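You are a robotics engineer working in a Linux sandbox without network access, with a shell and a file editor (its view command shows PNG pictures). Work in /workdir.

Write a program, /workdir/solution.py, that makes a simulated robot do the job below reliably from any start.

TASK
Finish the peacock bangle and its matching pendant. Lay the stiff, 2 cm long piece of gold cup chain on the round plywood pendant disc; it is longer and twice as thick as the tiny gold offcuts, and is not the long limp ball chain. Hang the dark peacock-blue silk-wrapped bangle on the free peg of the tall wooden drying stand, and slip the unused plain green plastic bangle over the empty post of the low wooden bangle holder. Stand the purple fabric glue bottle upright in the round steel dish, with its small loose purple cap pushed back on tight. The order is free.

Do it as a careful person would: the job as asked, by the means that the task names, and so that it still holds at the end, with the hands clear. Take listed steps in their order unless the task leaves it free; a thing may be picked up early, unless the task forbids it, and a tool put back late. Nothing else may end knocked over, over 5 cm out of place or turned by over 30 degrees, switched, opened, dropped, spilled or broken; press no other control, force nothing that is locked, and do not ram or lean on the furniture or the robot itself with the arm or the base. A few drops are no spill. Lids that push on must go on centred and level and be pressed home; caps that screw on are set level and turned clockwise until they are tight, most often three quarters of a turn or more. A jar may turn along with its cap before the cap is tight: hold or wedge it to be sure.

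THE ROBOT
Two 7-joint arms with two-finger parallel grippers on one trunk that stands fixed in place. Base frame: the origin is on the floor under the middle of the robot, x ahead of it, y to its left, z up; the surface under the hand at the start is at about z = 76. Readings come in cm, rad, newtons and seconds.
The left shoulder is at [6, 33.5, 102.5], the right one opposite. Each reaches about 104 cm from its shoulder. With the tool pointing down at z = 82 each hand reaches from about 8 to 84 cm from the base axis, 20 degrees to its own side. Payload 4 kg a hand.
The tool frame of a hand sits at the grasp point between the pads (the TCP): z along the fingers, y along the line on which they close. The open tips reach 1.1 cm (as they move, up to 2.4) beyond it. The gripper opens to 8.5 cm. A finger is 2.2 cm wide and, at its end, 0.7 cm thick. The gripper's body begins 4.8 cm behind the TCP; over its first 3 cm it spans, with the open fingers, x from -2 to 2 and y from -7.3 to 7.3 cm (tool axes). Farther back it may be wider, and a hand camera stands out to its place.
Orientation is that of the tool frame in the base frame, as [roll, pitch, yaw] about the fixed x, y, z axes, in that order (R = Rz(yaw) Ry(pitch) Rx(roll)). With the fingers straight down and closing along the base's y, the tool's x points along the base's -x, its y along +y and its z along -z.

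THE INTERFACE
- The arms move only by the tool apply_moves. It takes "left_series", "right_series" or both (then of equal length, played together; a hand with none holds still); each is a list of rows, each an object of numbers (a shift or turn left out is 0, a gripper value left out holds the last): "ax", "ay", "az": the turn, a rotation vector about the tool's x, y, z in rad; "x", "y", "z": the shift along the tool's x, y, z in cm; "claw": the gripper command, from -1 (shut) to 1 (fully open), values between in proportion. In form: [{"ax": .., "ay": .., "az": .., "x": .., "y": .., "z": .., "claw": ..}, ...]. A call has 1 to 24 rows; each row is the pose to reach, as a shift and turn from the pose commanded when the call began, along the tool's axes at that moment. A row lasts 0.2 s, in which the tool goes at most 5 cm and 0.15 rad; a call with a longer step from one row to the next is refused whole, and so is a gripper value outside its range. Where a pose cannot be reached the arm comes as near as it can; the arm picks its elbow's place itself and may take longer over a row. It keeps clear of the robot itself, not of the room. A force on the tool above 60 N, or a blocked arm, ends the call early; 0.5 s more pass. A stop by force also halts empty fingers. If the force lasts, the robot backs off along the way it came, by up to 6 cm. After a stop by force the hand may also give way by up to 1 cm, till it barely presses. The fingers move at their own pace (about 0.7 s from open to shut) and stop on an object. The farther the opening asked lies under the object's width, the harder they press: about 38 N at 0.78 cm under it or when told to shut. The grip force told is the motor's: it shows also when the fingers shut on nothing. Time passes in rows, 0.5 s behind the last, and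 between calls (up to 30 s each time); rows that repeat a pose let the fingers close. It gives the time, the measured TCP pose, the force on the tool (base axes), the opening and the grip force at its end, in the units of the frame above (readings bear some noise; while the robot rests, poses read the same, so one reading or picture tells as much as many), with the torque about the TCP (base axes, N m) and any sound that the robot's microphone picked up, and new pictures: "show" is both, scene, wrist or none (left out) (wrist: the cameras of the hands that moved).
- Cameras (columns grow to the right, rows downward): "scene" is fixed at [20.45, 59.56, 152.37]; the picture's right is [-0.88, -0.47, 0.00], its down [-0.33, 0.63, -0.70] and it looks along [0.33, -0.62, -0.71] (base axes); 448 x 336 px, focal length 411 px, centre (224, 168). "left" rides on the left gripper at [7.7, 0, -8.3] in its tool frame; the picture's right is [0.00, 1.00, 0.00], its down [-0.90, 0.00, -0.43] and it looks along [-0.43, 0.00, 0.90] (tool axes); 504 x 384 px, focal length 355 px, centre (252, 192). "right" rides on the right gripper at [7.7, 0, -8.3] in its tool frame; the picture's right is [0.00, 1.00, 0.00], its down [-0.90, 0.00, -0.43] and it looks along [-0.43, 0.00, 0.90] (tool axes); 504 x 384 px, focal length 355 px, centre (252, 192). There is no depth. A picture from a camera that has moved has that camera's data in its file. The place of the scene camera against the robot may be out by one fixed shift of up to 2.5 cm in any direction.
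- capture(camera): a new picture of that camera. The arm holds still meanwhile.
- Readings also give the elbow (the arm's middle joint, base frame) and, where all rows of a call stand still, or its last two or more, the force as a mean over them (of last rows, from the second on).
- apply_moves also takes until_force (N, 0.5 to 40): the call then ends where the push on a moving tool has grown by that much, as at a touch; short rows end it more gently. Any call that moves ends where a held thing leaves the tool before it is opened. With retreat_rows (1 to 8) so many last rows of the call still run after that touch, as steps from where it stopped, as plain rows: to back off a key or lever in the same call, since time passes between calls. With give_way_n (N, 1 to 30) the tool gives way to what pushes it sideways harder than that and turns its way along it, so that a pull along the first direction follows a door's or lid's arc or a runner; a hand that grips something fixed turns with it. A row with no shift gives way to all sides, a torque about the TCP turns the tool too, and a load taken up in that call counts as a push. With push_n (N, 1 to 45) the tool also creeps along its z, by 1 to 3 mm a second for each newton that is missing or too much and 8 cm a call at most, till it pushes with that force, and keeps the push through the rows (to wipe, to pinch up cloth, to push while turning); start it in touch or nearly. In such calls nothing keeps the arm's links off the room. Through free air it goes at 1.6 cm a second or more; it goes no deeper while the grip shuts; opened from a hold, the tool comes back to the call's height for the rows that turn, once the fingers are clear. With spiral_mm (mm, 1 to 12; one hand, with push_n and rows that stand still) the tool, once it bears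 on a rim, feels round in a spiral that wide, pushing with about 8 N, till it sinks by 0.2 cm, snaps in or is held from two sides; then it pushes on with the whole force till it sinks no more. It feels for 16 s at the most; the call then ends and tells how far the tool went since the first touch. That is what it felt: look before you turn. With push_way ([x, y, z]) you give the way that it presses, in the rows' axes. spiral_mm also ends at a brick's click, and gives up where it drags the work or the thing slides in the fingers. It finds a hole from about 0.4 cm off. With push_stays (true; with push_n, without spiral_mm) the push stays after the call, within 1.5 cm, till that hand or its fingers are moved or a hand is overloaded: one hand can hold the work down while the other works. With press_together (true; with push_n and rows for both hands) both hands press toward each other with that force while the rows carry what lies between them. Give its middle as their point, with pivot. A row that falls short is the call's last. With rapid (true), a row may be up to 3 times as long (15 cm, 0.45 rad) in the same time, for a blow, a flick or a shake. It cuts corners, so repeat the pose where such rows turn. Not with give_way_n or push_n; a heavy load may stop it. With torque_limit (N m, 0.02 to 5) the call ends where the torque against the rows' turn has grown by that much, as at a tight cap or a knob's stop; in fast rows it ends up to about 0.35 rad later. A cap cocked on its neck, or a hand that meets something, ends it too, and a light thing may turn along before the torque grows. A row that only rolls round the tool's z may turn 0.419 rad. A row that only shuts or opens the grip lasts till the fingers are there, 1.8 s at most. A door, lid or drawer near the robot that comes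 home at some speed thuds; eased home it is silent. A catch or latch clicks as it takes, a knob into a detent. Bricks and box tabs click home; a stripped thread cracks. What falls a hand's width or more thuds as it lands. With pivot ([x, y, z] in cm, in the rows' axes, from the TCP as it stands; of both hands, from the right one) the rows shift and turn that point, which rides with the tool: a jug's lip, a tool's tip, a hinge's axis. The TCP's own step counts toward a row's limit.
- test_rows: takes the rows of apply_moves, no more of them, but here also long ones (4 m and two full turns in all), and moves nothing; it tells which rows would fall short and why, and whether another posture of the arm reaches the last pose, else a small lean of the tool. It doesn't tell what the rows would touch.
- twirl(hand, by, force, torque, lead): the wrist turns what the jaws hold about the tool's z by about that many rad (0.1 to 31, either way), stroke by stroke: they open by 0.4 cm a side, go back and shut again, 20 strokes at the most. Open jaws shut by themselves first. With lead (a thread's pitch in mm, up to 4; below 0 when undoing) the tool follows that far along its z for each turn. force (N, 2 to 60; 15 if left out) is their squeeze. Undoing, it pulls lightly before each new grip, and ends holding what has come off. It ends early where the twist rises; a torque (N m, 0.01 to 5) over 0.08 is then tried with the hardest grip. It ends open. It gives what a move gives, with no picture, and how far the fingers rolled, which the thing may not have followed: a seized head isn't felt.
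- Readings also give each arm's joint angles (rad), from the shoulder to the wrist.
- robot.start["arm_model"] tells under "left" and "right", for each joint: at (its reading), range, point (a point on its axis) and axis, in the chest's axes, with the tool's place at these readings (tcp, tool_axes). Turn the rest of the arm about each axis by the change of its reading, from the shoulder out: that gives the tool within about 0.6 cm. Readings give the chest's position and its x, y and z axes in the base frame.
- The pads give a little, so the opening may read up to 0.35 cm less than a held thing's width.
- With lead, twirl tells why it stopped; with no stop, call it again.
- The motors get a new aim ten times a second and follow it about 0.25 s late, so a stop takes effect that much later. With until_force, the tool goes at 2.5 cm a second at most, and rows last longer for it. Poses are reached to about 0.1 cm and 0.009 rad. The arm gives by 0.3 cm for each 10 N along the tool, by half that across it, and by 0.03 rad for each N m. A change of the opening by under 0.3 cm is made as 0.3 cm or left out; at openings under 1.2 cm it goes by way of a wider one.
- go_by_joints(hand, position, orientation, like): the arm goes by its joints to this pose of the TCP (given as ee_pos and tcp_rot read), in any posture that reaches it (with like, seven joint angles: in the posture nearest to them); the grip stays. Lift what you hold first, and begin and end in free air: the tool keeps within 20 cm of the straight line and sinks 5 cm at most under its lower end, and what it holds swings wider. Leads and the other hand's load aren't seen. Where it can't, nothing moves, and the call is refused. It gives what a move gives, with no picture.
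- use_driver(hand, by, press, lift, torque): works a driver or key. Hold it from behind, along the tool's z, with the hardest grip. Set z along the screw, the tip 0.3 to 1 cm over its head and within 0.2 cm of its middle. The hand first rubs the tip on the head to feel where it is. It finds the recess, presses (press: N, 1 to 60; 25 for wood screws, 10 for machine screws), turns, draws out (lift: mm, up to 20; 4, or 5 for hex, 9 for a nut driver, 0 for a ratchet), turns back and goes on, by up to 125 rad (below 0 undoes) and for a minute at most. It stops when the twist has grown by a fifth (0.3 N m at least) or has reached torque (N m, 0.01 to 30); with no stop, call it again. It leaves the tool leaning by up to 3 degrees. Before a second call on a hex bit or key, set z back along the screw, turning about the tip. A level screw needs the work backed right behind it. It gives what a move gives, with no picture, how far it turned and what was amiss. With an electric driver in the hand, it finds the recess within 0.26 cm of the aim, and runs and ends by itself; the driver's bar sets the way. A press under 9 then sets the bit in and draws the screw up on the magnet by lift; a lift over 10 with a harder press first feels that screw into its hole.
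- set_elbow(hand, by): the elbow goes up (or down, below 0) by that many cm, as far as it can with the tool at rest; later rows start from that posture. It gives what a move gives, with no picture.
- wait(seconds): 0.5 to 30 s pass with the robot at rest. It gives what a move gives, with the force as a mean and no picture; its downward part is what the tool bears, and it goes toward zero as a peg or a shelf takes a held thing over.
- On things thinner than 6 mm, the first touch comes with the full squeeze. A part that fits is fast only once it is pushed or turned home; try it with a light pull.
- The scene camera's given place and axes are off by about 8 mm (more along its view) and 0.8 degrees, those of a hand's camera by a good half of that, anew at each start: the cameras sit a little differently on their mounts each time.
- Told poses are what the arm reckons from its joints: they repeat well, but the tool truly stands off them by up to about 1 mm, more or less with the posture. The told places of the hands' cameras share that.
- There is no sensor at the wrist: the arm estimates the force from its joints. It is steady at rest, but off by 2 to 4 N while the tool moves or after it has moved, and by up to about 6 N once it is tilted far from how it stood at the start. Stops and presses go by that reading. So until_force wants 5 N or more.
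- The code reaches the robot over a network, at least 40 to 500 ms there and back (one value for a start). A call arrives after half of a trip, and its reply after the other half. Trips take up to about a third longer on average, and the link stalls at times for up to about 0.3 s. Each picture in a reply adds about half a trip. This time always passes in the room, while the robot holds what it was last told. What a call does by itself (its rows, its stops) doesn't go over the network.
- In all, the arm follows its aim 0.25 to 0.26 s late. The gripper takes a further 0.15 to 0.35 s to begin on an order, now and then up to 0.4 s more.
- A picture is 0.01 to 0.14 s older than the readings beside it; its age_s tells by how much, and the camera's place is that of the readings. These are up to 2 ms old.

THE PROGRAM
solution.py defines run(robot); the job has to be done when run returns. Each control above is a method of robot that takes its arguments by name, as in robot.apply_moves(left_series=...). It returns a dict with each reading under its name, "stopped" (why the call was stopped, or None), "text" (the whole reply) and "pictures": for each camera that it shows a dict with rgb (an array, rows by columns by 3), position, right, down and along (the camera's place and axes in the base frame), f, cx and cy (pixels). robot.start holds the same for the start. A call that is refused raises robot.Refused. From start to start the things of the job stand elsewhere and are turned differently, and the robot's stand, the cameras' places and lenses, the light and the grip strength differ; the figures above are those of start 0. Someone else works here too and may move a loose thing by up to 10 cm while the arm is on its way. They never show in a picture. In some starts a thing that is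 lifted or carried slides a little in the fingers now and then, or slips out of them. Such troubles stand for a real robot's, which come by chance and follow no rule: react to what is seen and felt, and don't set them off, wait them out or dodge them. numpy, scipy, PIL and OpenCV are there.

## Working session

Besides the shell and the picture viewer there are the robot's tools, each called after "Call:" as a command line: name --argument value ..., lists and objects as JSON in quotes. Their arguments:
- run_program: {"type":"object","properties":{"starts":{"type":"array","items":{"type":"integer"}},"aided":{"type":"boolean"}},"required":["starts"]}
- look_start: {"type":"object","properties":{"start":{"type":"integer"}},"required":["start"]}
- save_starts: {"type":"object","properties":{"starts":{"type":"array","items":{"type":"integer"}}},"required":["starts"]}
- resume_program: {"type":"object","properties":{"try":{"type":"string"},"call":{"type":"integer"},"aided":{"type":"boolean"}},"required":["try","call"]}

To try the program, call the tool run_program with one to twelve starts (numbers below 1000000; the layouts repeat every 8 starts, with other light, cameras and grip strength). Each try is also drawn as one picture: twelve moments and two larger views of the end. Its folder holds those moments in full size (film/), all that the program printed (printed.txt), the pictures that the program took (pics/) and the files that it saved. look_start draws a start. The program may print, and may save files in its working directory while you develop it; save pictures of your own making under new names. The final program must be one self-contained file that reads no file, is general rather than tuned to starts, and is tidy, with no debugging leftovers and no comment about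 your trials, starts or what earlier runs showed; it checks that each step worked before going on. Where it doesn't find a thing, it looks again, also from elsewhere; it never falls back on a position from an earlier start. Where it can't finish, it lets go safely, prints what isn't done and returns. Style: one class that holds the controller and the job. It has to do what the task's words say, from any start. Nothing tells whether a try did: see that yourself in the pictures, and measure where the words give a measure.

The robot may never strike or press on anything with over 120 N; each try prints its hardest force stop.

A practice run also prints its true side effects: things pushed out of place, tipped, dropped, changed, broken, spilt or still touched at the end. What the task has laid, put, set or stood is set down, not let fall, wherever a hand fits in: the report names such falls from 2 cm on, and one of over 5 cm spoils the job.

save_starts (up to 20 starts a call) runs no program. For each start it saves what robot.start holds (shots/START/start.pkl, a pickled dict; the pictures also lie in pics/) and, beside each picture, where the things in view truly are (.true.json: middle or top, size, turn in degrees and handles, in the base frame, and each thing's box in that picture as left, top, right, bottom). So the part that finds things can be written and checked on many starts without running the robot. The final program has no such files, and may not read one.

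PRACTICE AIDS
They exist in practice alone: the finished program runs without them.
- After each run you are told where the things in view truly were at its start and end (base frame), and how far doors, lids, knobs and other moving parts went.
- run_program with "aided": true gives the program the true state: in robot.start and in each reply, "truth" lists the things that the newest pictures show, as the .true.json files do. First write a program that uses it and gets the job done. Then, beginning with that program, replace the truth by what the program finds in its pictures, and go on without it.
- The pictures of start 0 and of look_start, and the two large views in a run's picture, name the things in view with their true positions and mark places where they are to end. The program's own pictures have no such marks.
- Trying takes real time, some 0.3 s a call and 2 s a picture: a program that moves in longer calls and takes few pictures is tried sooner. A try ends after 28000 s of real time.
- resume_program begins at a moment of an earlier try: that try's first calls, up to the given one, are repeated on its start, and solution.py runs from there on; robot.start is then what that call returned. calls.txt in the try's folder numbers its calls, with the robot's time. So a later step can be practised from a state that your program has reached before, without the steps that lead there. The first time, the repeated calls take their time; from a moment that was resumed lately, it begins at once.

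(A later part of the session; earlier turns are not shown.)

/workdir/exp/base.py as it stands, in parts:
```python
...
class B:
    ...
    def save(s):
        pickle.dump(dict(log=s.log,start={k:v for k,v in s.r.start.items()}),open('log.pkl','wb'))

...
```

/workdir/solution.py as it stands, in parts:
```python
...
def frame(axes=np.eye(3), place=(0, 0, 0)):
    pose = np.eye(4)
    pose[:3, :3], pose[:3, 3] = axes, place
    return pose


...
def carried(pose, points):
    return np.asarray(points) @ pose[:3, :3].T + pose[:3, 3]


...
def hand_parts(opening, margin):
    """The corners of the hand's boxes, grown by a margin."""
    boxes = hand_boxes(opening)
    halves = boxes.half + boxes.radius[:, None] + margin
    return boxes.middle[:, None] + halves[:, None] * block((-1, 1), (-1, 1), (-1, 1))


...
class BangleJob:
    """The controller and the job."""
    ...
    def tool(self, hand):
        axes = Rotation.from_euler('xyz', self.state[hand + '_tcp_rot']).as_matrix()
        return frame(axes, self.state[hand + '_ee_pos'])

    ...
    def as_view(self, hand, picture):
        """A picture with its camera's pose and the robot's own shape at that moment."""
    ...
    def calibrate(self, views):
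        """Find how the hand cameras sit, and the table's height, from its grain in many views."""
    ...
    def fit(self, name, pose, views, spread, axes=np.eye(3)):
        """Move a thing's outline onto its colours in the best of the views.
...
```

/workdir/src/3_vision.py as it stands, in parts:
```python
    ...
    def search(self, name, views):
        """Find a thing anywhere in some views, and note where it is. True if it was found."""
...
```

```bash
cd /workdir; sed -n 400,460p solution.py; sed -n 678,737p solution.py; sed -n 776,812p solution.py; sed -n 839,856p solution.py; sed -n 924,1049p solution.py; cat build.sh; cat src/dev.py src/resume.py | head -120
```

```text
class BangleJob:
    """The controller and the job."""

    def __init__(self, robot):
        self.robot = robot
        self.state = dict(robot.start)
        self.random = np.random.default_rng(0)
        self.table, self.table_edge = TABLE_HEIGHT, WORK_AREA[0][0]
        self.mounts = {hand: np.eye(4) for hand in HANDS}    # corrections of the told cameras
        self.gains = {hand: np.ones(3) for hand in HANDS}
        self.arms = {hand: self.measure_arm(robot.start['arm_model'][hand]) for hand in HANDS}
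        self.clutter = np.empty((0, 3))                      # points on all that is not the job's
        self.places = {}                                     # poses of the things that lie free
        self.plucked = []                                    # ways in which threads were pulled off
        self.snags = 0                                       # how often one came up with its bangle
        self.held = None                                     # name, hand and pose in the tool
        self.last_seen = {}                                  # where things were before they went
        self.way_out = None                                  # hand and stations to back off along
        self.capped = False                                  # the cap has been heard to snap on
        self.calibrated = False
        self.spare_surveys = 0
        self.false_leads = []                                # names and places that led to nothing
        self.failed = []                                     # hands and poses that did not work

    # -------------------------------------------------------------------------------- readings

    def call(self, control, **arguments):
        reply = getattr(self.robot, control)(**arguments)
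        self.state.update(reply)
        if self.held and self.held.name == 'cap' and 'snap' in reply['text']:
            self.capped = True
        return reply

    def tool(self, hand):
        axes = Rotation.from_euler('xyz', self.state[hand + '_tcp_rot']).as_matrix()
        return frame(axes, self.state[hand + '_ee_pos'])

    def opening(self, hand):
        return float(np.clip(self.state[hand + '_opening'], 0, FULL_OPENING))

    def is_laden(self, hand):
        return self.held is not None and self.held.hand == hand

    def load(self, tool):
        """The corners of the held thing for a pose of the tool."""
        return carried(tool @ self.held.grip, THINGS[self.held.name].corners)

    def feels_held(self):
        hand = self.held.hand
        return self.opening(hand) > 0.2 and self.state[hand + '_grasp_force'] > 1

    def squash(self):
        """The share of its width that the held thing keeps between the pads."""
        rule = HANDLING[self.held.name]
        return self.opening(self.held.hand) / rule.width if rule.squeeze else 1

    def known(self):
        """The poses of all things whose place is known, the held one included."""
        if not self.held:
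            return dict(self.places)
        return {**self.places, self.held.name: self.tool(self.held.hand) @ self.held.grip}
        return sum(float(np.vdot(layer, (labels == i + 1).astype(np.float32)))
                   for i, layer in enumerate(layers))

    def fit(self, name, pose, views, spread, axes=np.eye(3)):
        """Move a thing's outline onto its colours in the best of the views.

        spread gives the errors to expect in three shifts along and three turns about the given
        axes; 0 holds one fixed. The match is the share of the outline that has the thing's
        colours, less the share of its surroundings that has them too.
        """
        spread = np.array(spread, float)
        if THINGS[name].round_when_upright:
            spread[3:] *= abs(pose[:3, 2] @ axes) < 0.99
        margin = 0.8 + 1.5 * spread[:3].max() + 0.3 * spread[3:].max() * THINGS[name].size
        patches = [patch for patch in (self.patch(view, name, pose, margin) for view in views)
                   if patch and patch.visible > 0.08]
        patches = sorted(patches, key=lambda p: -p.visible ** 2 * p.detail)[:5]
        if not patches:
            return Record(pose=pose, match=0.0, visible=0.0, coloured=0.0, cluttered=0.0)
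        free, middle = np.flatnonzero(spread), carried(pose, THINGS[name].middle)
        area = sum(self.inside(self.outline(p, pose), p.valid) / p.per_cm ** 2 for p in patches)

        def moved(steps):
            change = np.zeros(6)
            change[free] = steps * spread[free]
            rotation = turn(axes @ change[3:])
            return frame(rotation, middle - rotation @ middle + axes @ change[:3]) @ pose

        def misfit(steps, weights):
            trial = moved(steps)
            gain = sum(self.inside(self.outline(patch, trial), layers) / patch.per_cm ** 2
                       for patch, layers in zip(patches, weights))
            return 0.005 * steps @ steps - gain / area

        steps = np.zeros(len(free))
        for blur, stride in ((0.5 * spread[:3].max(), 0.7), (0.02, 0.2)) if len(free) else ():
            weights = [[cv2.GaussianBlur(layer, (0, 0), blur * patch.per_cm)
                        for layer in 2 * patch.hits - patch.valid] for patch in patches]
            simplex = np.vstack([steps, steps + stride * np.eye(len(free))])
            steps = minimize(misfit, steps, (weights,), 'Nelder-Mead', options=dict(
                initial_simplex=simplex, xatol=0.03, fatol=1, maxfev=50 * len(free))).x
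        pose, sums = moved(steps), np.zeros(8)
        for patch in patches:
            labels = self.outline(patch, pose)
            gap = cv2.distanceTransform((labels == 0).astype(np.uint8), cv2.DIST_L2, 3)
            rim = (gap > 0.25 * patch.per_cm) & (gap < 0.8 * patch.per_cm)
            sums += np.array([self.inside(labels, patch.hits), self.inside(labels, patch.valid),
                              patch.hits[0][rim].sum(), patch.valid[0][rim].sum(),
                              patch.clutter[rim].sum(), rim.sum(), patch.hits[0][labels == 1].sum(),
                              (labels > 0).sum()]) / patch.per_cm ** 2
        hits, valid, rim_hits, rim_valid, rim_clutter, rim_whole, main_hits, whole = sums
        match = hits / (valid + 1e-6) - THINGS[name].aloof * rim_hits / (rim_valid + 1e-6)
        return Record(pose=pose, match=match, cluttered=rim_clutter / (rim_whole + 1e-6),
                      visible=valid / (whole + 1e-6), coloured=main_hits / (whole + 1e-6))

    def plainest_fit(self, name, pose, views, spreads, axes=np.eye(3)):
        """The best of some fits with ever more freedom; a freer one has to match clearly better."""
        fits = [self.fit(name, pose, views, spread, axes) for spread in spreads]
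        return fits[np.argmax([fit.match - 0.1 * rank for rank, fit in enumerate(fits)])]

        return [pose for score, pose in found if score > 0.5 * found[0][0]][:10]

    def search(self, name, views):
        """Find a thing anywhere in some views, and note where it is. True if it was found."""
        self.places.pop(name, None)
        views = [view for view in views if view.told[2, 2] < -0.55]
        if not views:
            return False
        fits = [self.fit(name, pose, views, RESTING) for pose in self.guesses(name, views)]
        if name in DESTINATIONS and name != 'chain':
            if fits:                                         # it may lean on something
                best = max(fits, key=lambda fit: fit.match)
                fits.append(self.fit(name, best.pose, views, LOOSE))
                fits[-1].match -= 0.1
            if DESTINATIONS[name] in self.places:            # or have fallen into its place
                goal = self.goal(name)
                pose = frame(turn(swing(UP, goal.axis)), goal.place)
                fits.append(self.plainest_fit(name, pose, views, (RESTING, LOOSE)))
                fits[-1].match -= 0.05
        ranks = [fit.match * min(1, 2 * fit.visible, 8 * fit.coloured) - 0.5 * fit.cluttered
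                 - self.unlikeliness(name, fit.pose) for fit in fits]
        if fits and max(ranks) > LEAST_MATCH:
            self.adopt(name, fits[np.argmax(ranks)].pose)
            self.clutter = self.clutter[from_thing(self.clutter, name, self.places[name]) > 0.5]
        return name in self.places

    def unlikeliness(self, name, pose):
        """What counts against a find: to be far from the last sight, out of reach or misleading."""
        middle = carried(pose, THINGS[name].middle)
        distance = np.linalg.norm((middle - self.last_seen.get(name, middle))[:2])
        return (0.2 * ramp(distance, 12, 24) + 0.3 * ramp(np.hypot(*middle[:2]), 92, 104)
                + 0.15 * self.times_misled(name, pose))

    def times_misled(self, name, pose):
        """How often a find at about this place has led to nothing."""
        shape = THINGS[name]
        return sum(other == name and from_thing(carried(pose, [shape.middle]), name, lead)[0] < 1
        return ways[crossed][(length + 0.3 * across)[crossed].argmax()] if crossed.any() else None

    def confirm(self, name, views, spreads=(RESTING,), least=0):
        """Whether a thing is still seen about where it was; if so its pose is refined."""
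        fit = self.plainest_fit(name, self.places[name], views, spreads)
        if fit.match < max(least, LEAST_MATCH) or fit.visible < 0.1:
            return False
        self.adopt(name, fit.pose)
        return True

    def adopt(self, name, pose):
        self.places[name] = pose
        if name == 'bottle' and self.at_goal(name):          # the dish's floor is level
            x, y, _ = carried(pose, THINGS[name].middle)
            self.places[name] = frame(UPRIGHT, [x, y, self.goal(name).place[2]])

    # -------------------------------------------------------------------------------- planning

        return best

    def grasps(self, name, angle, flipped):
        """Tool poses all round a thing's axis that put the pads on it."""
        pose, rule = self.places[name], HANDLING[name]
        axes = pose[:3, :3]
        if name in BANGLES and axes[2, 2] < 0:
            axes = axes * [1, -1, -1]
        if name != 'chain':
            axes = axes @ turn(UP * np.arctan2(axes[2, 1], axes[2, 0] + 1e-9))
        underside = carried(pose, THINGS[name].corners)[:, 2].min()
        for spin in np.arange(24) * np.pi / 12:
            tool = axes @ leaning(spin, angle * DEGREE, flipped)
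            askew = abs(np.sin(spin)) if name == 'chain' else 0     # the grip turns it into line
            if tool[2, 2] > -0.1 or abs(tool[2, 1]) > 0.27 or askew > 0.6:
                continue
            corner = carried(pose, rule.contact * UP) - rule.sink * UP
            corner[2] = max(corner[2], underside + rule.floor + abs(tool[2, 1]) * rule.opening / 2)
            to_tip = PAD_HALF_WIDTH * np.clip(1.5 * tool[2, 0], -1, 1) * tool[:, 0]
            place = corner + to_tip - tip_reach(rule.width) * tool[:, 2]
            place[2] += PAD_HALF_WIDTH * abs(tool[2, 0]) - to_tip[2]
            cost = 10 * askew ** 2 + 10 * abs(tool[2, 1])
            if name == 'green':                              # the fingers keep off plucked threads
                cost += sum(3 * ramp(abs(tool[:, 1] @ out), 0.4, 0.9) for out in self.plucked)
            yield cost, frame(tool, place)

    def grip_of(self, name, tool):
        """A thing's pose in a tool that closes on it: drawn between the pads and square to them."""
        pose = np.linalg.inv(tool) @ self.places[name]
        axis = pose[:3, 2] * [1, 0, 1] / np.hypot(pose[0, 2], pose[2, 2])
        if name in BANGLES and axis[2] > 0:
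            axis = -axis
        return frame(np.column_stack([np.cross(LEFT, axis), LEFT, axis]), pose[:3, 3] * [1, 0, 1])

    def goal(self, name):
        """Where a thing is to end, its axis there, its way in and the stations on that way."""
        pose, run_up = self.places[DESTINATIONS[name]], HANDLING[name].run_up
        if name == 'peacock':
            hanging = PEG_TIP + 4 * AHEAD - (BANGLE_BORE - PEG_RADIUS - 0.2) * UP
            return Record(place=carried(pose, hanging), axis=-pose[:3, 0], way=pose[:3, 0],
                          stations=[2 * UP - run_up * pose[:3, 0], 2 * UP])
        place = {'bottle': DISH_FLOOR * UP, 'cap': CAP_SEAT * UP, 'green': POST_FOOT + 0.6 * UP,
                 'chain': DISC_TOP * UP}[name]
        return Record(place=carried(pose, place), axis=pose[:3, 2], way=-pose[:3, 2],
                      stations=[run_up * pose[:3, 2], pose[:3, 2]])

    def free_spots(self, name, upright=False):
        """Goals on the bare table that both hands reach; what lies there points towards them."""
        points = self.obstacles(but=name)[:, :2]
        spots = block(np.arange(48, 72, 2), np.arange(-14, 15, 2), [self.table])
        room = np.array([np.linalg.norm(points - spot[:2], axis=1).min() for spot in spots])
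        room = np.minimum(room, 0.6 * (spots[:, 0] - self.table_edge))
        spot = spots[np.argmax(np.minimum(room, 10) - 0.1 * np.hypot(*(spots[:, :2] - [58, 0]).T))]
        rest, lift = (UPRIGHT, 0) if upright else THINGS[name].rests[0]
        headings = (0,) if rest is UPRIGHT else (180, 110, -110)
        return [Record(place=spot + lift * UP - axis * [1, 1, 0] * THINGS[name].middle[2],
                       axis=axis, way=-UP, stations=[CARRY_HEIGHT * UP, UP])
                for axis in (turn(UP * heading * DEGREE) @ rest[:, 2] for heading in headings)]

    def settled(self, name):
        """The pose to which a thing sinks and rights itself when it is let go at its goal."""
        goal, pose = self.goal(name), self.places[name]
        axis = goal.axis * np.sign(goal.axis @ pose[:3, 2])
        return frame(turn(swing(pose[:3, 2], axis)) @ pose[:3, :3], [*pose[:2, 3], goal.place[2]])

    def at_goal(self, name):
        known = self.known()
        if name not in known or DESTINATIONS[name] not in known:
            return False
        goal, pose = self.goal(name), known[name]
        offset, alike = pose[:3, 3] - goal.place, pose[:3, 2] @ goal.axis
        errors = (np.linalg.norm(np.cross(offset, goal.way)), -offset @ goal.way, offset @ goal.way,
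                  np.arccos(np.clip(abs(alike) if name in BANGLES else alike, -1, 1)) / DEGREE)
        return all(np.less(errors, HANDLING[name].limits))

    def best_placing(self, name, hand, grip, goal, points, like=None):
        """The tool pose that puts a held thing at a goal, turned about its axis as suits best.

        The fingers close level, except on a bangle that is hung: it rides on the lower pad, and
        the hand keeps to the side of the stand that it comes from.
        """
        boxes, options = hand_boxes(HANDLING[name].opening), []
        points = np.concatenate([points, self.arms[OTHER[hand]].parked])
        hung, back = abs(goal.way[2]) < 0.5, self.known()[name][:3, 3] - goal.place
        for nod, spin in itertools.product(HANDLING[name].nods, np.arange(24) * np.pi / 12):
            axes = turn(swing(UP, goal.axis)) @ turn(UP * spin) @ turn(LEFT * nod * DEGREE)
            tool = frame(axes, goal.place) @ np.linalg.inv(grip)
            awkward = (np.hypot(*tool[:2, 1]) + ramp(tool[:3, 2] @ back, 0, 30) if hung
                       else abs(tool[2, 1]))
            change = 0 if like is None else 2 * min(apart(like, tool)[1], 0.6)
            options.append((abs(nod) / 40 + 4 * awkward + change, tool))

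        def trouble(tool):
            stations = [shifted(tool, by) for by in goal.stations] + [drawn_back(tool, STAND_OFF)]
            return (self.crowding(hand, tool, boxes, points)
                    + max(self.crowding(hand, pose, boxes, points) + self.doubt(hand, pose)
                          + self.posture(hand, pose).strain / 2 for pose in stations))

        return self.cheapest(hand, options, trouble)

    def plan(self, name, goal):
        """The hand and the grasp with which a thing is best taken to a goal, or None."""
        rule, plans = HANDLING[name], []
        everything, others = self.obstacles(), self.obstacles(but=name)
        wide, shut = hand_boxes(rule.opening), hand_boxes(rule.width)
        for hand, (rank, angle), flipped in itertools.product(
                HANDS, enumerate(rule.angles), (False, True)):
            def trouble(tool):
                hover = drawn_back(tool, STAND_OFF)
                return (max(self.crowding(hand, tool, wide, everything),
                            self.crowding(hand, tool, shut, others),
                            self.crowding(hand, drawn_back(tool, 3), wide, everything),
                            self.crowding(hand, hover, wide, everything))
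                        + self.posture(hand, hover).strain / 2)

            doubts = [(cost + self.doubt(hand, tool), tool)
                      for cost, tool in self.grasps(name, angle, flipped)]
            grasp = self.cheapest(hand, doubts, trouble)
            if grasp.tool is not None:
                grip = self.grip_of(name, grasp.tool)
                placing = self.best_placing(name, hand, grip, goal, others)
                plans.append(Record(hand=hand, grasp=grasp.tool,
                                    cost=grasp.cost + placing.cost + 0.3 * rank ** 1.5))
        best = min(plans, key=lambda plan: plan.cost, default=None)
        return best if best and best.cost < TOUCH else None

#!/bin/bash
cd /workdir; cat src/[0-9]*.py > solution.py; [ "$1" = dev ] && cat src/dev.py >> solution.py; python3 -m py_compile solution.py && wc -l solution.py


# ------------------------------------------------------------------ development wrapper (not shipped)
import pickle, time, traceback, os


class Dev(BangleJob):
    def __init__(self, robot):
        self.out = open('log.txt', 'w', buffering=1); self.n = 0; self.nfit = 0; self.depth = 0; self.quiet = 0; self.pics = []
        os.makedirs('fits', exist_ok=True)
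        super().__init__(robot)

    def note(self, *a):
        print('%3d %5.0f' % (self.n, self.state.get('time_s', 0)), *a, file=self.out)

    def call(self, control, **kw):
        self.n += 1
        try:
            r = super().call(control, **kw)
        except self.robot.Refused as e:
            self.note('REFUSED', control, e); raise
        h = 'left' if 'left_series' in kw else 'right' if 'right_series' in kw else kw.get('hand')
        txt = [l for l in r['text'].split('\n') if any(k in l for k in ('heard', 'reach', 'short', 'stop', 'block', 'left the', 'slip'))]
        if control == 'test_rows':
            if 'fall short' in r['text']: self.note('TEST', h, r['text'][:330].replace('\n', ' '))
        elif h:
            T = self.tool(h); z = T[:3, 2]; rows = kw.get(h + '_series', [])
            opts = {k: v for k, v in kw.items() if k in ('until_force', 'push_n')}
            self.note('  .' if control == 'apply_moves' else control, h[0], len(rows), opts or '', T[:3, 3].round(2), 'hd%.0f t%.0f%s' % (np.degrees(np.arctan2(z[1], z[0])), np.degrees(np.arccos(-z[2])), 'f' * int(T[2, 0] < -0.02)),
                      'w%.2f g%.1f' % (self.state[h + '_opening'], self.state[h + '_grasp_force']), 'F', np.round(self.state[h + '_ft_force']).astype(int), 'q', np.round(self.state[h + '_joint angles'], 1), 'e%.0f' % self.state[h + '_elbow'][2], 'STOP ' + str(r['stopped']) if r['stopped'] else '', ' | '.join(t for t in txt if 'stop' not in t)[:200])
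        elif txt: self.note(control, txt)
        return r

    def as_view(self, hand, picture):
        v = super().as_view(hand, picture); v.n = self.n
        self.pics.append(dict(n=self.n, hand=hand, pic={k: a for k, a in picture.items() if k != 'rgb'}, png=cv2.imencode('.png', picture['rgb'])[1],
                              state={k: a for k, a in self.state.items() if k not in ('pictures', 'text', 'arm_model', 'truth')}, places=dict(self.places), held=self.held and Record(**vars(self.held))))
        return v

    def search(self, name, views):
        self.quiet += 1; ok = super().search(name, views); self.quiet -= 1
        if ok:
            f = self.fit(name, self.places[name], views, (0,) * 6)
        else: self.note('SEARCH', name, 'not found')
        return ok

    def fit(self, name, pose, views, spread, axes=np.eye(3)):
        f = super().fit(name, pose, views, spread, axes)
        if not self.quiet:
            m = THINGS[name].middle; d = (carried(f.pose, m) - carried(pose, m)) @ axes
            ang = np.degrees(np.arccos(np.clip(f.pose[:3, 2] @ pose[:3, 2] / np.linalg.norm(pose[:3, 2]) / np.linalg.norm(f.pose[:3, 2]), -1, 1)))
            self.note('FIT', name, 'slid' if spread is SLID else 'turned' if spread is SLID_AND_TURNED else '', carried(f.pose, m).round(2), 'ax', f.pose[:3, 2 if THINGS[name].round_when_upright else 0].round(2), 'd', d.round(2), '%.0fdeg m%.2f v%.2f c%.2f' % (ang, f.match, f.visible, f.cluttered))
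            if len(views) <= 3:
                for v in views:
                    im = v.rgb[..., ::-1].copy()
                    for P, col in ((pose, (0, 0, 255)), (f.pose, (0, 255, 255))):
                        c = self.cover(v, [carried(P, p) for _, p in THINGS[name].parts]).astype(np.uint8)
                        cv2.drawContours(im, cv2.findContours(c, cv2.RETR_LIST, cv2.CHAIN_APPROX_NONE)[0], -1, col, 1)
                    cv2.imwrite('fits/%03d_%s_%s.jpg' % (v.n, name, v.hand[0]), im)
        return f

    def calibrate(self, views):
        super().calibrate(views); self.note('CAL table %.2f' % self.table)

    def plan(self, name, goal):
        p = super().plan(name, goal); self.note('PLAN', name, p and (p.hand, round(p.cost, 1))); return p

    def attempt(self, title, step, *a):
        if step == self.recover: return super().attempt(title, step, *a)
        def logged(*b):
            try: step(*b)
            except Exception as e:
                self.note('SETBACK', title, e); raise
        return super().attempt(title, logged, *a)


for _m in ('pick', 'lift', 'put', 'release', 'set_aside', 'survey', 'look_round', 'bring_in', 'inspect', 'pluck_thread', 'press_cap'):
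    def _wrap(self, *a, _m=_m, **k):
        self.note('==', _m, a[0] if a and isinstance(a[0], str) else ''); return getattr(BangleJob, _m)(self, *a, **k)
    if hasattr(BangleJob, _m): setattr(Dev, _m, _wrap)


def run(robot):
    np.set_printoptions(precision=2, suppress=True, linewidth=200)
    job = Dev(robot)
    try:
        job.work()
    finally:
        job.note('END cpu %.0f' % time.process_time())
        pickle.dump(dict(pics=job.pics, start=robot.start, world=(job.clutter, job.table, job.mounts, job.gains), edge=job.table_edge), open('dev.pkl', 'wb'))


def revive(robot, run, n):
    """A Dev job with the knowledge that a logged try had at (or just before) its call n."""
    np.set_printoptions(precision=2, suppress=True, linewidth=200)
    import glob
    d = pickle.load(open(glob.glob('/workdir/runs/%s*/dev.pkl' % run)[0], 'rb'))
    now = dict(robot.start)

    class R:
        start = d['start']
        def __getattr__(s, k): return getattr(robot, k)
    j = Dev(R()); j.clutter, j.table, j.mounts, j.gains = d['world']
    p = [p for p in d['pics'] if p['n'] <= n][-1]
    j.state.update(p['state']); j.state.update(now); j.places = dict(p['places']); j.held = p['held']; j.calibrated = True; j.table_edge = d.get('edge', 35); j.n = n
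    return j


def finish(j):
    pickle.dump(dict(pics=j.pics, start=j.robot.start, world=(j.clutter, j.table, j.mounts, j.gains), edge=j.table_edge), open('dev.pkl', 'wb'))
```

```bash
cd /workdir; cut -c1-170 runs/084_start138/calls.txt | sed -n 176,260p | paste - - - ; python3 - <<'E'
from PIL import Image, ImageDraw
names=['229_right','235_left','236_right','237_right','258_right','265_left','266_right','270_left','271_right','276_left','277_right','287_right']
im=Image.new('RGB',(4*504,3*384))
for i,n in enumerate(names):
    a=Image.open(f'runs/084_start138/pics/{n}.png').convert('RGB'); ImageDraw.Draw(a).text((4,4),n,fill=(255,255,0)); im.paste(a,((i%4)*504,(i//4)*384))
im.save('view/b138.png')
E
```

```text
176 276.9 s apply_moves	177 278.3 s apply_moves	178 280.7 s apply_moves
179 280.8 s capture	180 282.2 s apply_moves	181 285.4 s apply_moves
182 285.5 s capture	183 286.8 s apply_moves	184 288.8 s apply_moves
185 290.4 s apply_moves	186 294.1 s test_rows	187 294.2 s capture
188 295.9 s apply_moves	189 295.9 s capture	190 297.6 s apply_moves
191 297.7 s capture	192 299.4 s apply_moves	193 299.5 s capture
194 301.1 s apply_moves	195 301.2 s capture	196 303.4 s apply_moves
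197 303.5 s capture	198 304.4 s apply_moves	199 304.8 s test_rows
200 309.6 s apply_moves	201 310.8 s apply_moves	202 312.8 s apply_moves
203 312.8 s capture	204 313.0 s capture	205 313.3 s capture
206 315.0 s wait	207 315.2 s test_rows	208 320.1 s apply_moves
209 322.1 s apply_moves	210 324.3 s test_rows	211 324.4 s capture
212 326.1 s apply_moves	213 326.2 s capture	214 327.9 s apply_moves
215 327.9 s capture	216 329.6 s apply_moves	217 329.7 s capture
218 331.4 s apply_moves	219 331.4 s capture	220 333.1 s apply_moves
221 333.2 s capture	222 334.8 s apply_moves	223 334.9 s capture
224 336.4 s apply_moves	225 336.5 s capture	226 337.4 s apply_moves
227 337.8 s test_rows	228 342.6 s apply_moves	229 344.8 s apply_moves
230 347.0 s apply_moves	231 347.1 s capture	232 347.2 s capture
233 348.6 s apply_moves	234 351.2 s apply_moves	235 353.6 s apply_moves
236 353.7 s capture	237 353.9 s capture	238 355.6 s apply_moves
239 357.6 s apply_moves	240 359.2 s wait	241 359.2 s capture
242 359.4 s capture	243 365.1 s set_elbow	244 365.4 s test_rows
245 370.4 s apply_moves	246 373.6 s apply_moves	247 375.0 s apply_moves
248 375.1 s test_rows	249 377.3 s apply_moves	250 378.9 s apply_moves
251 379.0 s capture	252 380.7 s apply_moves	253 380.9 s test_rows
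254 384.6 s apply_moves	255 385.8 s apply_moves	256 387.0 s apply_moves
257 390.0 s apply_moves	258 391.4 s apply_moves	259 395.4 s apply_moves
260 396.8 s apply_moves		
```

View /workdir/view/b138.png

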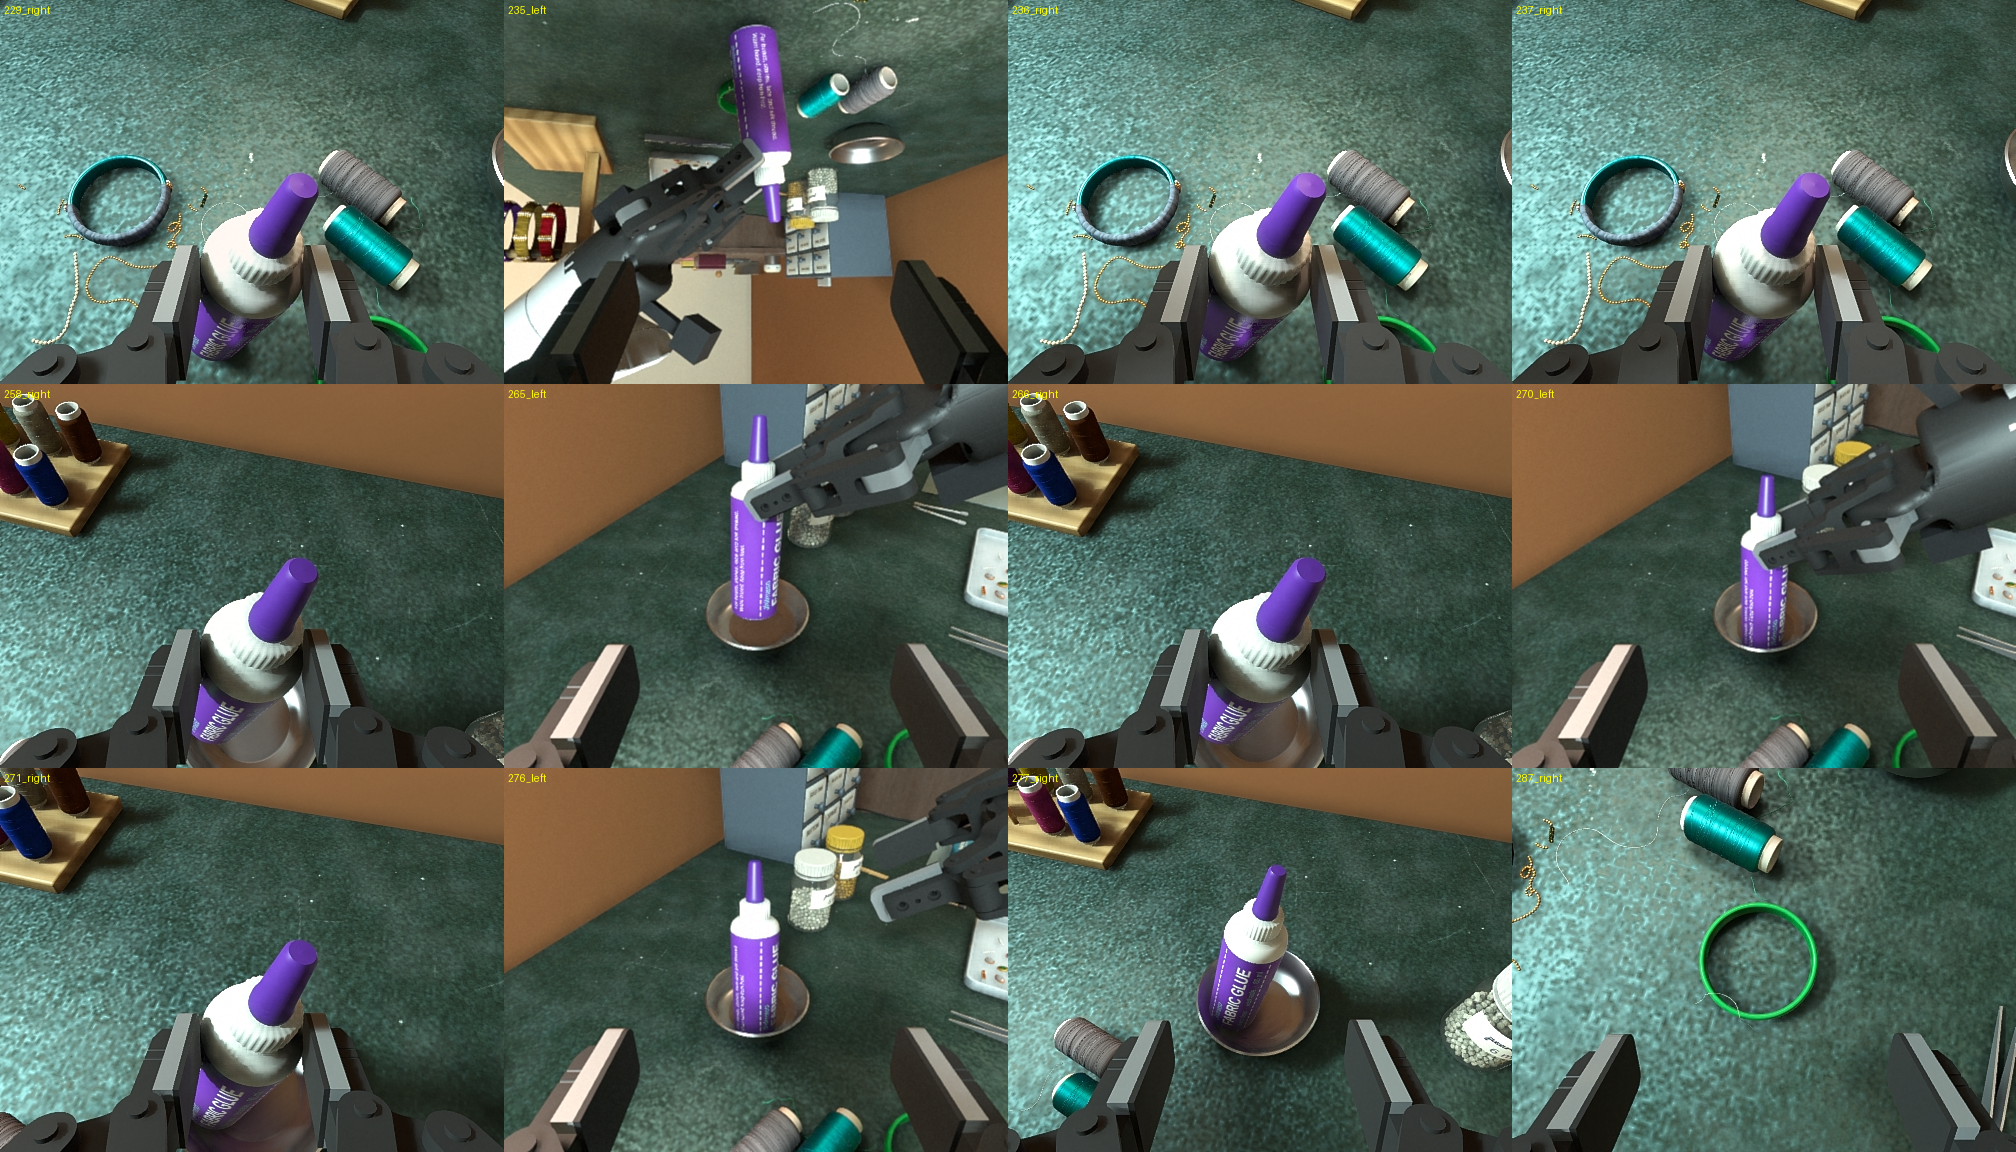

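```bash
cd /workdir; sed -n 486,580p solution.py; sed -n 619,666p solution.py; cat runs/084_start138/pics/277_right.json; echo; cat runs/084_start138/pics/000_right.json; echo; ls tools shots | head -80; nproc; grep -n "CAPPED_BOTTLE" solution.py; cat src/[0-9]*.py | cmp - solution.py && echo src-same
```

```text
    # -------------------------------------------------------------------------------- pictures

    def as_view(self, hand, picture):
        """A picture with its camera's pose and the robot's own shape at that moment."""
        axes = np.column_stack([picture[key] for key in ('right', 'down', 'along')])
        lens = np.array([[picture['f'], 0, picture['cx'] - 0.5],
                         [0, picture['f'], picture['cy'] - 0.5], [0, 0, 1]])
        return Record(hand=hand, rgb=picture['rgb'], lens=lens, cues=None, hidden=None,
                      told=frame(axes, picture['position']),
                      robot_parts=[part for h in HANDS for part in self.arm_parts(h, 0.15)])

    def capture(self, hand):
        return self.as_view(hand, self.call('capture', camera=hand)['pictures'][hand])

    def camera(self, view):
        return view.told @ self.mounts[view.hand]

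    def projector(self, view):
        """The 3 x 4 matrix from the base frame to a picture's homogeneous pixels."""
        return view.lens @ np.linalg.inv(self.camera(view))[:3]

    def cover(self, view, parts):
        """The pixels that some convex parts cover."""
        canvas, projector = np.zeros(view.rgb.shape[:2], np.uint8), self.projector(view)
        for corners in parts:
            seen = carried(projector, corners)
            if seen[:, 2].min() > 1:
                paint(canvas, seen[:, :2] / seen[:, 2:], 1)
        return canvas > 0

    def cue(self, view, colour):
        if view.cues is None:
            view.cues = colour_cues(view.rgb, self.gains[view.hand])
        return view.cues[colour]

    def telling(self, view, name):
        """The pixels that count for or against a thing's main colour."""
        shape = THINGS[name]
        main = self.cue(view, shape.colours[0])
        return np.all([self.cue(view, colour) <= main + 0.2 for colour in shape.vague], axis=0)

    def hidden(self, view, parts=()):
        """The pixels that the robot or some more parts cover."""
        if view.hidden is None:
            view.hidden = self.cover(view, view.robot_parts)
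        return view.hidden | self.cover(view, parts)

    def calibrate(self, views):
        """Find how the hand cameras sit, and the table's height, from its grain in many views."""
        for hand in HANDS:
            self.gains[hand] = white_balance([view.rgb for view in views if view.hand == hand])
        sift, matcher = cv2.SIFT_create(1500, contrastThreshold=0.01), cv2.BFMatcher()
        features = []
        for view in views:
            table = cv2.blur(self.cue(view, 'thing'), (9, 9)) < 0.2
            grey = cv2.cvtColor(view.rgb, cv2.COLOR_RGB2GRAY)
            keys, codes = sift.detectAndCompute(grey, table.astype(np.uint8))
            if len(keys) >= 10:
                pixels = np.array([[key.pt[0] - 0.25, key.pt[1] - 0.25, 1] for key in keys])
                features.append((view, pixels @ np.linalg.inv(view.lens).T, codes))

        def apply(errors):
            for hand, error in zip(HANDS, errors[:12].reshape(2, 6)):
                self.mounts[hand] = frame(turn(error[3:]), error[:3])
            self.table = TABLE_HEIGHT + errors[12]

        def on_table(view, rays):
            camera = self.camera(view)
            rays = rays @ camera[:3, :3].T
            return camera[:2, 3] + rays[:, :2] * (self.table - camera[2, 3]) / rays[:, 2:]

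        pairs = []
        for (one, rays, codes), (two, other_rays, other_codes) in \
                itertools.combinations(features, 2):
            matches = np.array([(best.queryIdx, best.trainIdx) for best, second
                                in matcher.knnMatch(codes, other_codes, k=2)
                                if best.distance < 0.8 * second.distance], int).reshape(-1, 2)
            a, b = rays[matches[:, 0]], other_rays[matches[:, 1]]
            spots, other_spots = on_table(one, a), on_table(two, b)
            near = np.flatnonzero(np.linalg.norm(spots - other_spots, axis=1) < 4)
            if len(near) >= 10:
                agree = cv2.estimateAffine2D(spots[near], other_spots[near],
                                             ransacReprojThreshold=0.2)[1]
                kept = self.random.permutation(near[agree.ravel() > 0])[:40]
                if len(kept) >= 10:
                    pairs.append((one, a[kept], two, b[kept]))

        def residuals(errors):
            apply(errors)
            expected = np.array(([0.5] * 3 + [0.01] * 3) * 2 + [0.04])
            return np.concatenate([(on_table(one, a) - on_table(two, b)).ravel()
                                   for one, a, two, b in pairs] + [0.1 * errors / expected])

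        apply(least_squares(residuals, np.zeros(13), loss='soft_l1', f_scale=0.1).x)

        return ground & ~binary_erosion(self.cover(view, neck), iterations=5)

    def patch(self, view, name, pose, margin):
        """A cut of a view round a thing: its colour cues, and where they can be believed."""
        shape, projector = THINGS[name], self.projector(view)
        seen = carried(projector, carried(pose, shape.corners))
        if seen[:, 2].min() < 2:
            return None
        pixels, per_cm = seen[:, :2] / seen[:, 2:], view.lens[0, 0] / seen[:, 2].mean()
        low, high = pixels.min(axis=0) - margin * per_cm, pixels.max(axis=0) + margin * per_cm
        if (high < 0).any() or (low > view.rgb.shape[1::-1]).any():
            return None
        zoom = 140 / (high - low).max()
        cut = np.array([[zoom, 0, -zoom * low[0]], [0, zoom, -zoom * low[1]], [0, 0, 1]])
        size = tuple(int(length) for length in (high - low) * zoom + 1)
        eye = self.camera(view)[:3, 3]
        parts = CAPPED_BOTTLE if name == 'bottle' and self.capped else shape.parts
        others, layers = self.known_parts(but=name), []
        for colour in shape.colours + ['thing']:
            own = carried(pose, np.concatenate(
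                [corners for cue, corners in parts if colour in (cue, 'thing')]))
            farthest, lowest = np.linalg.norm(own - eye, axis=1).max(), own[:, 2].min()
            before = [part for part in others if colour in ('wood', 'thing') or (
                part[:, 2].max() > lowest + 0.3
                and np.linalg.norm(part - eye, axis=1).min() < farthest)]
            cue, valid = self.cue(view, colour), ~self.hidden(view, before)
            if colour in ('purple', 'green'):                # the robot never has these colours
                valid |= (cue > 0.5) & ~self.cover(view, before)
            if colour == shape.colours[0]:
                valid &= self.telling(view, name)
            if self.held and self.held.name == name == 'cap':
                valid &= ~self.purple_ground(view)
            layers.append(cv2.warpAffine(np.dstack([cue * valid, valid]), cut[:2], size))
        eye = carried(np.linalg.inv(pose), eye)
        parts = sorted(parts, reverse=True, key=lambda part: np.linalg.norm(
            eye - np.clip(eye, part[1].min(axis=0), part[1].max(axis=0))))
        ends = np.cumsum([len(corners) for _, corners in parts])
        patch = Record(projector=cut @ projector, per_cm=per_cm * zoom, detail=per_cm,
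                       hits=np.array(layers)[:-1, ..., 0], valid=np.array(layers)[:-1, ..., 1],
                       clutter=layers[-1][..., 0],
                       corners=np.concatenate([corners for _, corners in parts]),
                       parts=[(shape.colours.index(colour) + 1, slice(end - len(corners), end))
                              for (colour, corners), end in zip(parts, ends)])
        labels = self.outline(patch, pose)
        patch.visible = self.inside(labels, patch.valid) / max((labels > 0).sum(), 1)
        return patch

    @staticmethod
{"position": [83.93, -14.22, 103.82], "right": [0.2593, -0.9658, 0.0053], "down": [-0.8241, -0.2241, -0.5202], "along": [0.5036, 0.1305, -0.854], "f": 355.4, "cx": 252.0, "cy": 192.0, "age_s": 0.035}
{"position": [39.6, -26.84, 112.37], "right": [0.0016, 1.0, 0.0002], "down": [0.9024, -0.0016, 0.4309], "along": [0.4309, -0.0005, -0.9024], "f": 355.4, "cx": 252.0, "cy": 192.0, "age_s": 0.041}
shots:
0
1
10
11
12
13
14
15
16
17
18
19
2
3
4
5
6
7
8
9

tools:
ed.py
ends.py
fs.py
lg.sh
sheet.py
sheet0.py
slides.py
slips.py
sum.sh
wz.py
xv.sh
2
304:CAPPED_BOTTLE = THINGS['bottle'].parts[:-1] + [('purple', CAP + CAP_SEAT * UP)]
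635:        parts = CAPPED_BOTTLE if name == 'bottle' and self.capped else shape.parts
src-same
```

```bash
cd /workdir; python3 - <<'E'
import glob,re,collections
ang=[]
for f in sorted(glob.glob('runs/0[5-8]*/log.txt')):
    L=open(f).read().split('\n'); cur=None
    for i,l in enumerate(L):
        if '== put' in l: cur=l.split()[-1]
        if '== release' in l and cur=='bottle':
            F=[x for x in L[i:i+12] if 'FIT bottle' in x][:2]
            if len(F)==2:
                m=[re.search(r'(\d+)deg m([-\d.]+)',x).groups() for x in F]
                ang.append((int(m[1][0]),round(float(m[1][1])-float(m[0][1]),2),f.split('/')[1]))
            cur=None
print(len(ang)); print(sorted(collections.Counter(a[0] for a in ang).items())); print(sorted(ang)[-12:]); print(sorted(collections.Counter(a[1] for a in ang).items()))
E
```

```text
44
[(0, 13), (1, 28), (2, 2), (8, 1)]
[(1, 0.0, '069_start92'), (1, 0.0, '069_start93'), (1, 0.01, '057_start67'), (1, 0.01, '060_start73'), (1, 0.01, '066_start78'), (1, 0.01, '069_start87'), (1, 0.02, '066_start85'), (1, 0.03, '052_start57'), (1, 0.03, '057_start65'), (2, -0.04, '060_start71'), (2, 0.01, '057_start68'), (8, -0.05, '053_start61')]
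[(-0.05, 1), (-0.04, 1), (-0.01, 12), (0.0, 16), (0.01, 8), (0.02, 4), (0.03, 2)]
```

```bash
cd /workdir; cat > exp/lean.py <<'E'
import sys, glob, json, pickle, os
sys.path.insert(0,'/workdir')
import numpy as np
from PIL import Image
import solution as S
np.set_printoptions(precision=2, suppress=True, linewidth=200)
start=pickle.load(open('/workdir/shots/2/start.pkl','rb'))
class R: pass
R.start=start
def job(run):
    j=S.BangleJob(R); 
    p0=start['pictures']['right']; cam=S.frame(np.column_stack([p0[k] for k in('right','down','along')]),p0['position'])
    j.c2t=np.linalg.inv(cam)@j.tool('right')
    fs=sorted(glob.glob(run+'/pics/*_left.png')+glob.glob(run+'/pics/*_right.png'))
    j.calibrate([load(j,f) for f in fs[:18]]); return j,fs
def load(j,f,w=8.5):
    p=json.load(open(f[:-3]+'json')); p['rgb']=np.array(Image.open(f).convert('RGB')); h=f.split('_')[-1][:-4]
    T=S.frame(np.column_stack([p[k] for k in('right','down','along')]),p['position'])@j.c2t
    v=j.as_view(h,p); v.tool=T
    v.robot_parts=[S.carried(T,x) for x in S.hand_parts(w,0.15)]
    return v
def deg(p): return np.degrees(np.arccos(p[2,2]))
if __name__=='__main__':
    run='/workdir/runs/084_start138'; j,fs=job(run); j.capped=True
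    P=lambda n,w=8.5: load(j,f'{run}/pics/{n}.png',w)
    j.places['dish']=S.frame(np.eye(3),[95.9,-11.0,j.table])
    for names in (['276_left','277_right'],['416_right']):
        vs=[P(n,6.0 if n=='277_right' else 8.5) for n in names]
        for xy in ([95.9,-11],[95.7,-10.4]):
            pose=S.frame(np.eye(3),[*xy,j.table+0.7])
            for sp in (S.RESTING,S.LOOSE,(0.5,0.5,0.1,0.15,0.15,0)):
                f=j.fit('bottle',pose,vs,sp); print(names,xy,sp,'foot',f.pose[:3,3],'ax',f.pose[:3,2],'%.1f deg m%.3f v%.2f'%(deg(f.pose),f.match,f.visible))
    for names in (['265_left','266_right'],['270_left','271_right']):
        l,r=P(names[0]),P(names[1],3.7); l.robot_parts+=r.robot_parts
        T=r.tool; z=j.table+0.7+(4.5 if names[0][:3]=='265' else 0)
        pose=S.frame(np.eye(3),[95.9,-11,z])
        for k in range(2):
          for sp in (S.SLID,S.SLID_AND_TURNED,(0.4,0.4,0.4,0.15,0.15,0.15),(0.4,0.4,0.4,0.15,0.15,0)):
            f=j.fit('bottle',pose,[l,r],sp,T[:3,:3]); g=np.linalg.inv(T)@f.pose
            print(names,sp,'foot',f.pose[:3,3],'ax',f.pose[:3,2],'intool',g[:3,3],g[:3,2],'%.1f deg m%.3f v%.2f'%(deg(f.pose),f.match,f.visible))
          pose=f.pose
E
time python3 exp/lean.py
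```

```text
['276_left', '277_right'] [95.9, -11] (0.5, 0.5, 0, 0, 0, 0.15) foot [ 96.32 -11.33  76.77] ax [0. 0. 1.] 0.0 deg m0.860 v0.55
['276_left', '277_right'] [95.9, -11] (0.8, 0.8, 0.8, 0.25, 0.25, 0.25) foot [ 95.83 -10.07  76.84] ax [ 0.05 -0.11  0.99] 6.7 deg m0.920 v0.52
['276_left', '277_right'] [95.9, -11] (0.5, 0.5, 0.1, 0.15, 0.15, 0) foot [ 95.71 -10.05  76.81] ax [ 0.05 -0.11  0.99] 7.0 deg m0.928 v0.52
['276_left', '277_right'] [95.7, -10.4] (0.5, 0.5, 0, 0, 0, 0.15) foot [ 96.34 -11.31  76.77] ax [0. 0. 1.] 0.0 deg m0.858 v0.55
['276_left', '277_right'] [95.7, -10.4] (0.8, 0.8, 0.8, 0.25, 0.25, 0.25) foot [95.59 -9.73 76.91] ax [ 0.06 -0.13  0.99] 8.3 deg m0.933 v0.51
['276_left', '277_right'] [95.7, -10.4] (0.5, 0.5, 0.1, 0.15, 0.15, 0) foot [95.56 -9.81 76.84] ax [ 0.07 -0.13  0.99] 8.3 deg m0.936 v0.51
['416_right'] [95.9, -11] (0.5, 0.5, 0, 0, 0, 0.15) foot [ 96.02 -11.28  76.77] ax [0. 0. 1.] 0.0 deg m0.771 v0.47
['416_right'] [95.9, -11] (0.8, 0.8, 0.8, 0.25, 0.25, 0.25) foot [96.79 -9.98 76.78] ax [-0.06 -0.11  0.99] 7.2 deg m0.954 v0.48
['416_right'] [95.9, -11] (0.5, 0.5, 0.1, 0.15, 0.15, 0) foot [95.4  -9.46 76.87] ax [ 0.06 -0.16  0.99] 9.6 deg m0.964 v0.44
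['416_right'] [95.7, -10.4] (0.5, 0.5, 0, 0, 0, 0.15) foot [ 96.04 -11.31  76.77] ax [0. 0. 1.] 0.0 deg m0.767 v0.47
['416_right'] [95.7, -10.4] (0.8, 0.8, 0.8, 0.25, 0.25, 0.25) foot [95.41 -9.36 76.95] ax [ 0.06 -0.17  0.98] 10.0 deg m0.960 v0.44
['416_right'] [95.7, -10.4] (0.5, 0.5, 0.1, 0.15, 0.15, 0) foot [96.05 -9.57 76.8 ] ax [ 0.01 -0.15  0.99] 8.5 deg m0.968 v0.46
['265_left', '266_right'] (0.4, 0.03, 0.4, 0, 0, 0) foot [ 95.92 -11.    81.16] ax [0. 0. 1.] intool [-8.   -0.45  7.68] [ 0.84  0.01 -0.55] 0.0 deg m0.647 v0.73
['265_left', '266_right'] (0.4, 0.03, 0.4, 0, 0.15, 0) foot [ 96.23 -10.91  81.02] ax [-0.03 -0.01  1.  ] intool [-7.94 -0.45  8.01] [ 0.82  0.01 -0.57] 1.7 deg m0.675 v0.74
['265_left', '266_right'] (0.4, 0.4, 0.4, 0.15, 0.15, 0.15) foot [95.32 -9.18 81.19] ax [ 0.08 -0.22  0.97] intool [-8.01 -2.36  7.56] [ 0.82  0.24 -0.51] 13.7 deg m0.914 v0.78
['265_left', '266_right'] (0.4, 0.4, 0.4, 0.15, 0.15, 0) foot [95.51 -9.51 81.11] ax [ 0.07 -0.2   0.98] intool [-8.04 -1.99  7.69] [ 0.82  0.21 -0.52] 12.0 deg m0.916 v0.79
['265_left', '266_right'] (0.4, 0.03, 0.4, 0, 0, 0) foot [95.55 -9.5  80.88] ax [ 0.07 -0.2   0.98] intool [-8.2  -2.    7.85] [ 0.82  0.21 -0.52] 12.0 deg m0.919 v0.80
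['265_left', '266_right'] (0.4, 0.03, 0.4, 0, 0.15, 0) foot [95.59 -9.5  80.96] ax [ 0.06 -0.2   0.98] intool [-8.12 -1.98  7.83] [ 0.82  0.21 -0.53] 12.0 deg m0.922 v0.79
['265_left', '266_right'] (0.4, 0.4, 0.4, 0.15, 0.15, 0.15) foot [95.5  -9.35 81.01] ax [ 0.07 -0.21  0.97] intool [-8.1  -2.15  7.77] [ 0.82  0.23 -0.52] 12.9 deg m0.922 v0.79
['265_left', '266_right'] (0.4, 0.4, 0.4, 0.15, 0.15, 0) foot [95.46 -9.36 81.02] ax [ 0.07 -0.21  0.97] intool [-8.12 -2.16  7.73] [ 0.82  0.23 -0.52] 12.9 deg m0.921 v0.79
['270_left', '271_right'] (0.4, 0.03, 0.4, 0, 0, 0) foot [ 95.85 -11.04  77.04] ax [0. 0. 1.] intool [-8.07 -0.08  7.67] [ 0.84 -0.   -0.54] 0.0 deg m0.660 v0.42
['270_left', '271_right'] (0.4, 0.03, 0.4, 0, 0.15, 0) foot [ 96.34 -10.91  77.03] ax [-0.04 -0.01  1.  ] intool [-7.81 -0.08  8.1 ] [ 0.82 -0.   -0.58] 2.2 deg m0.680 v0.43
['270_left', '271_right'] (0.4, 0.4, 0.4, 0.15, 0.15, 0.15) foot [95.41 -9.59 76.93] ax [ 0.07 -0.18  0.98] intool [-8.19 -1.59  7.68] [ 0.84  0.19 -0.52] 11.1 deg m0.898 v0.41
['270_left', '271_right'] (0.4, 0.4, 0.4, 0.15, 0.15, 0) foot [95.64 -9.85 76.89] ax [ 0.05 -0.16  0.99] intool [-8.14 -1.29  7.84] [ 0.83  0.16 -0.53] 9.4 deg m0.900 v0.42
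['270_left', '271_right'] (0.4, 0.03, 0.4, 0, 0, 0) foot [95.63 -9.86 76.83] ax [ 0.05 -0.16  0.99] intool [-8.2  -1.28  7.87] [ 0.83  0.16 -0.53] 9.4 deg m0.909 v0.41
['270_left', '271_right'] (0.4, 0.03, 0.4, 0, 0.15, 0) foot [95.79 -9.8  76.82] ax [ 0.04 -0.16  0.99] intool [-8.11 -1.29  8.01] [ 0.82  0.16 -0.54] 9.4 deg m0.904 v0.42
['270_left', '271_right'] (0.4, 0.4, 0.4, 0.15, 0.15, 0.15) foot [95.73 -9.59 76.87] ax [ 0.04 -0.18  0.98] intool [-8.08 -1.52  7.98] [ 0.82  0.18 -0.54] 10.4 deg m0.908 v0.41
['270_left', '271_right'] (0.4, 0.4, 0.4, 0.15, 0.15, 0) foot [95.78 -9.64 76.86] ax [ 0.04 -0.17  0.98] intool [-8.07 -1.45  8.01] [ 0.82  0.17 -0.54] 10.2 deg m0.900 v0.42
real	0m6.178s
user	0m6.372s
sys	0m0.398s
```

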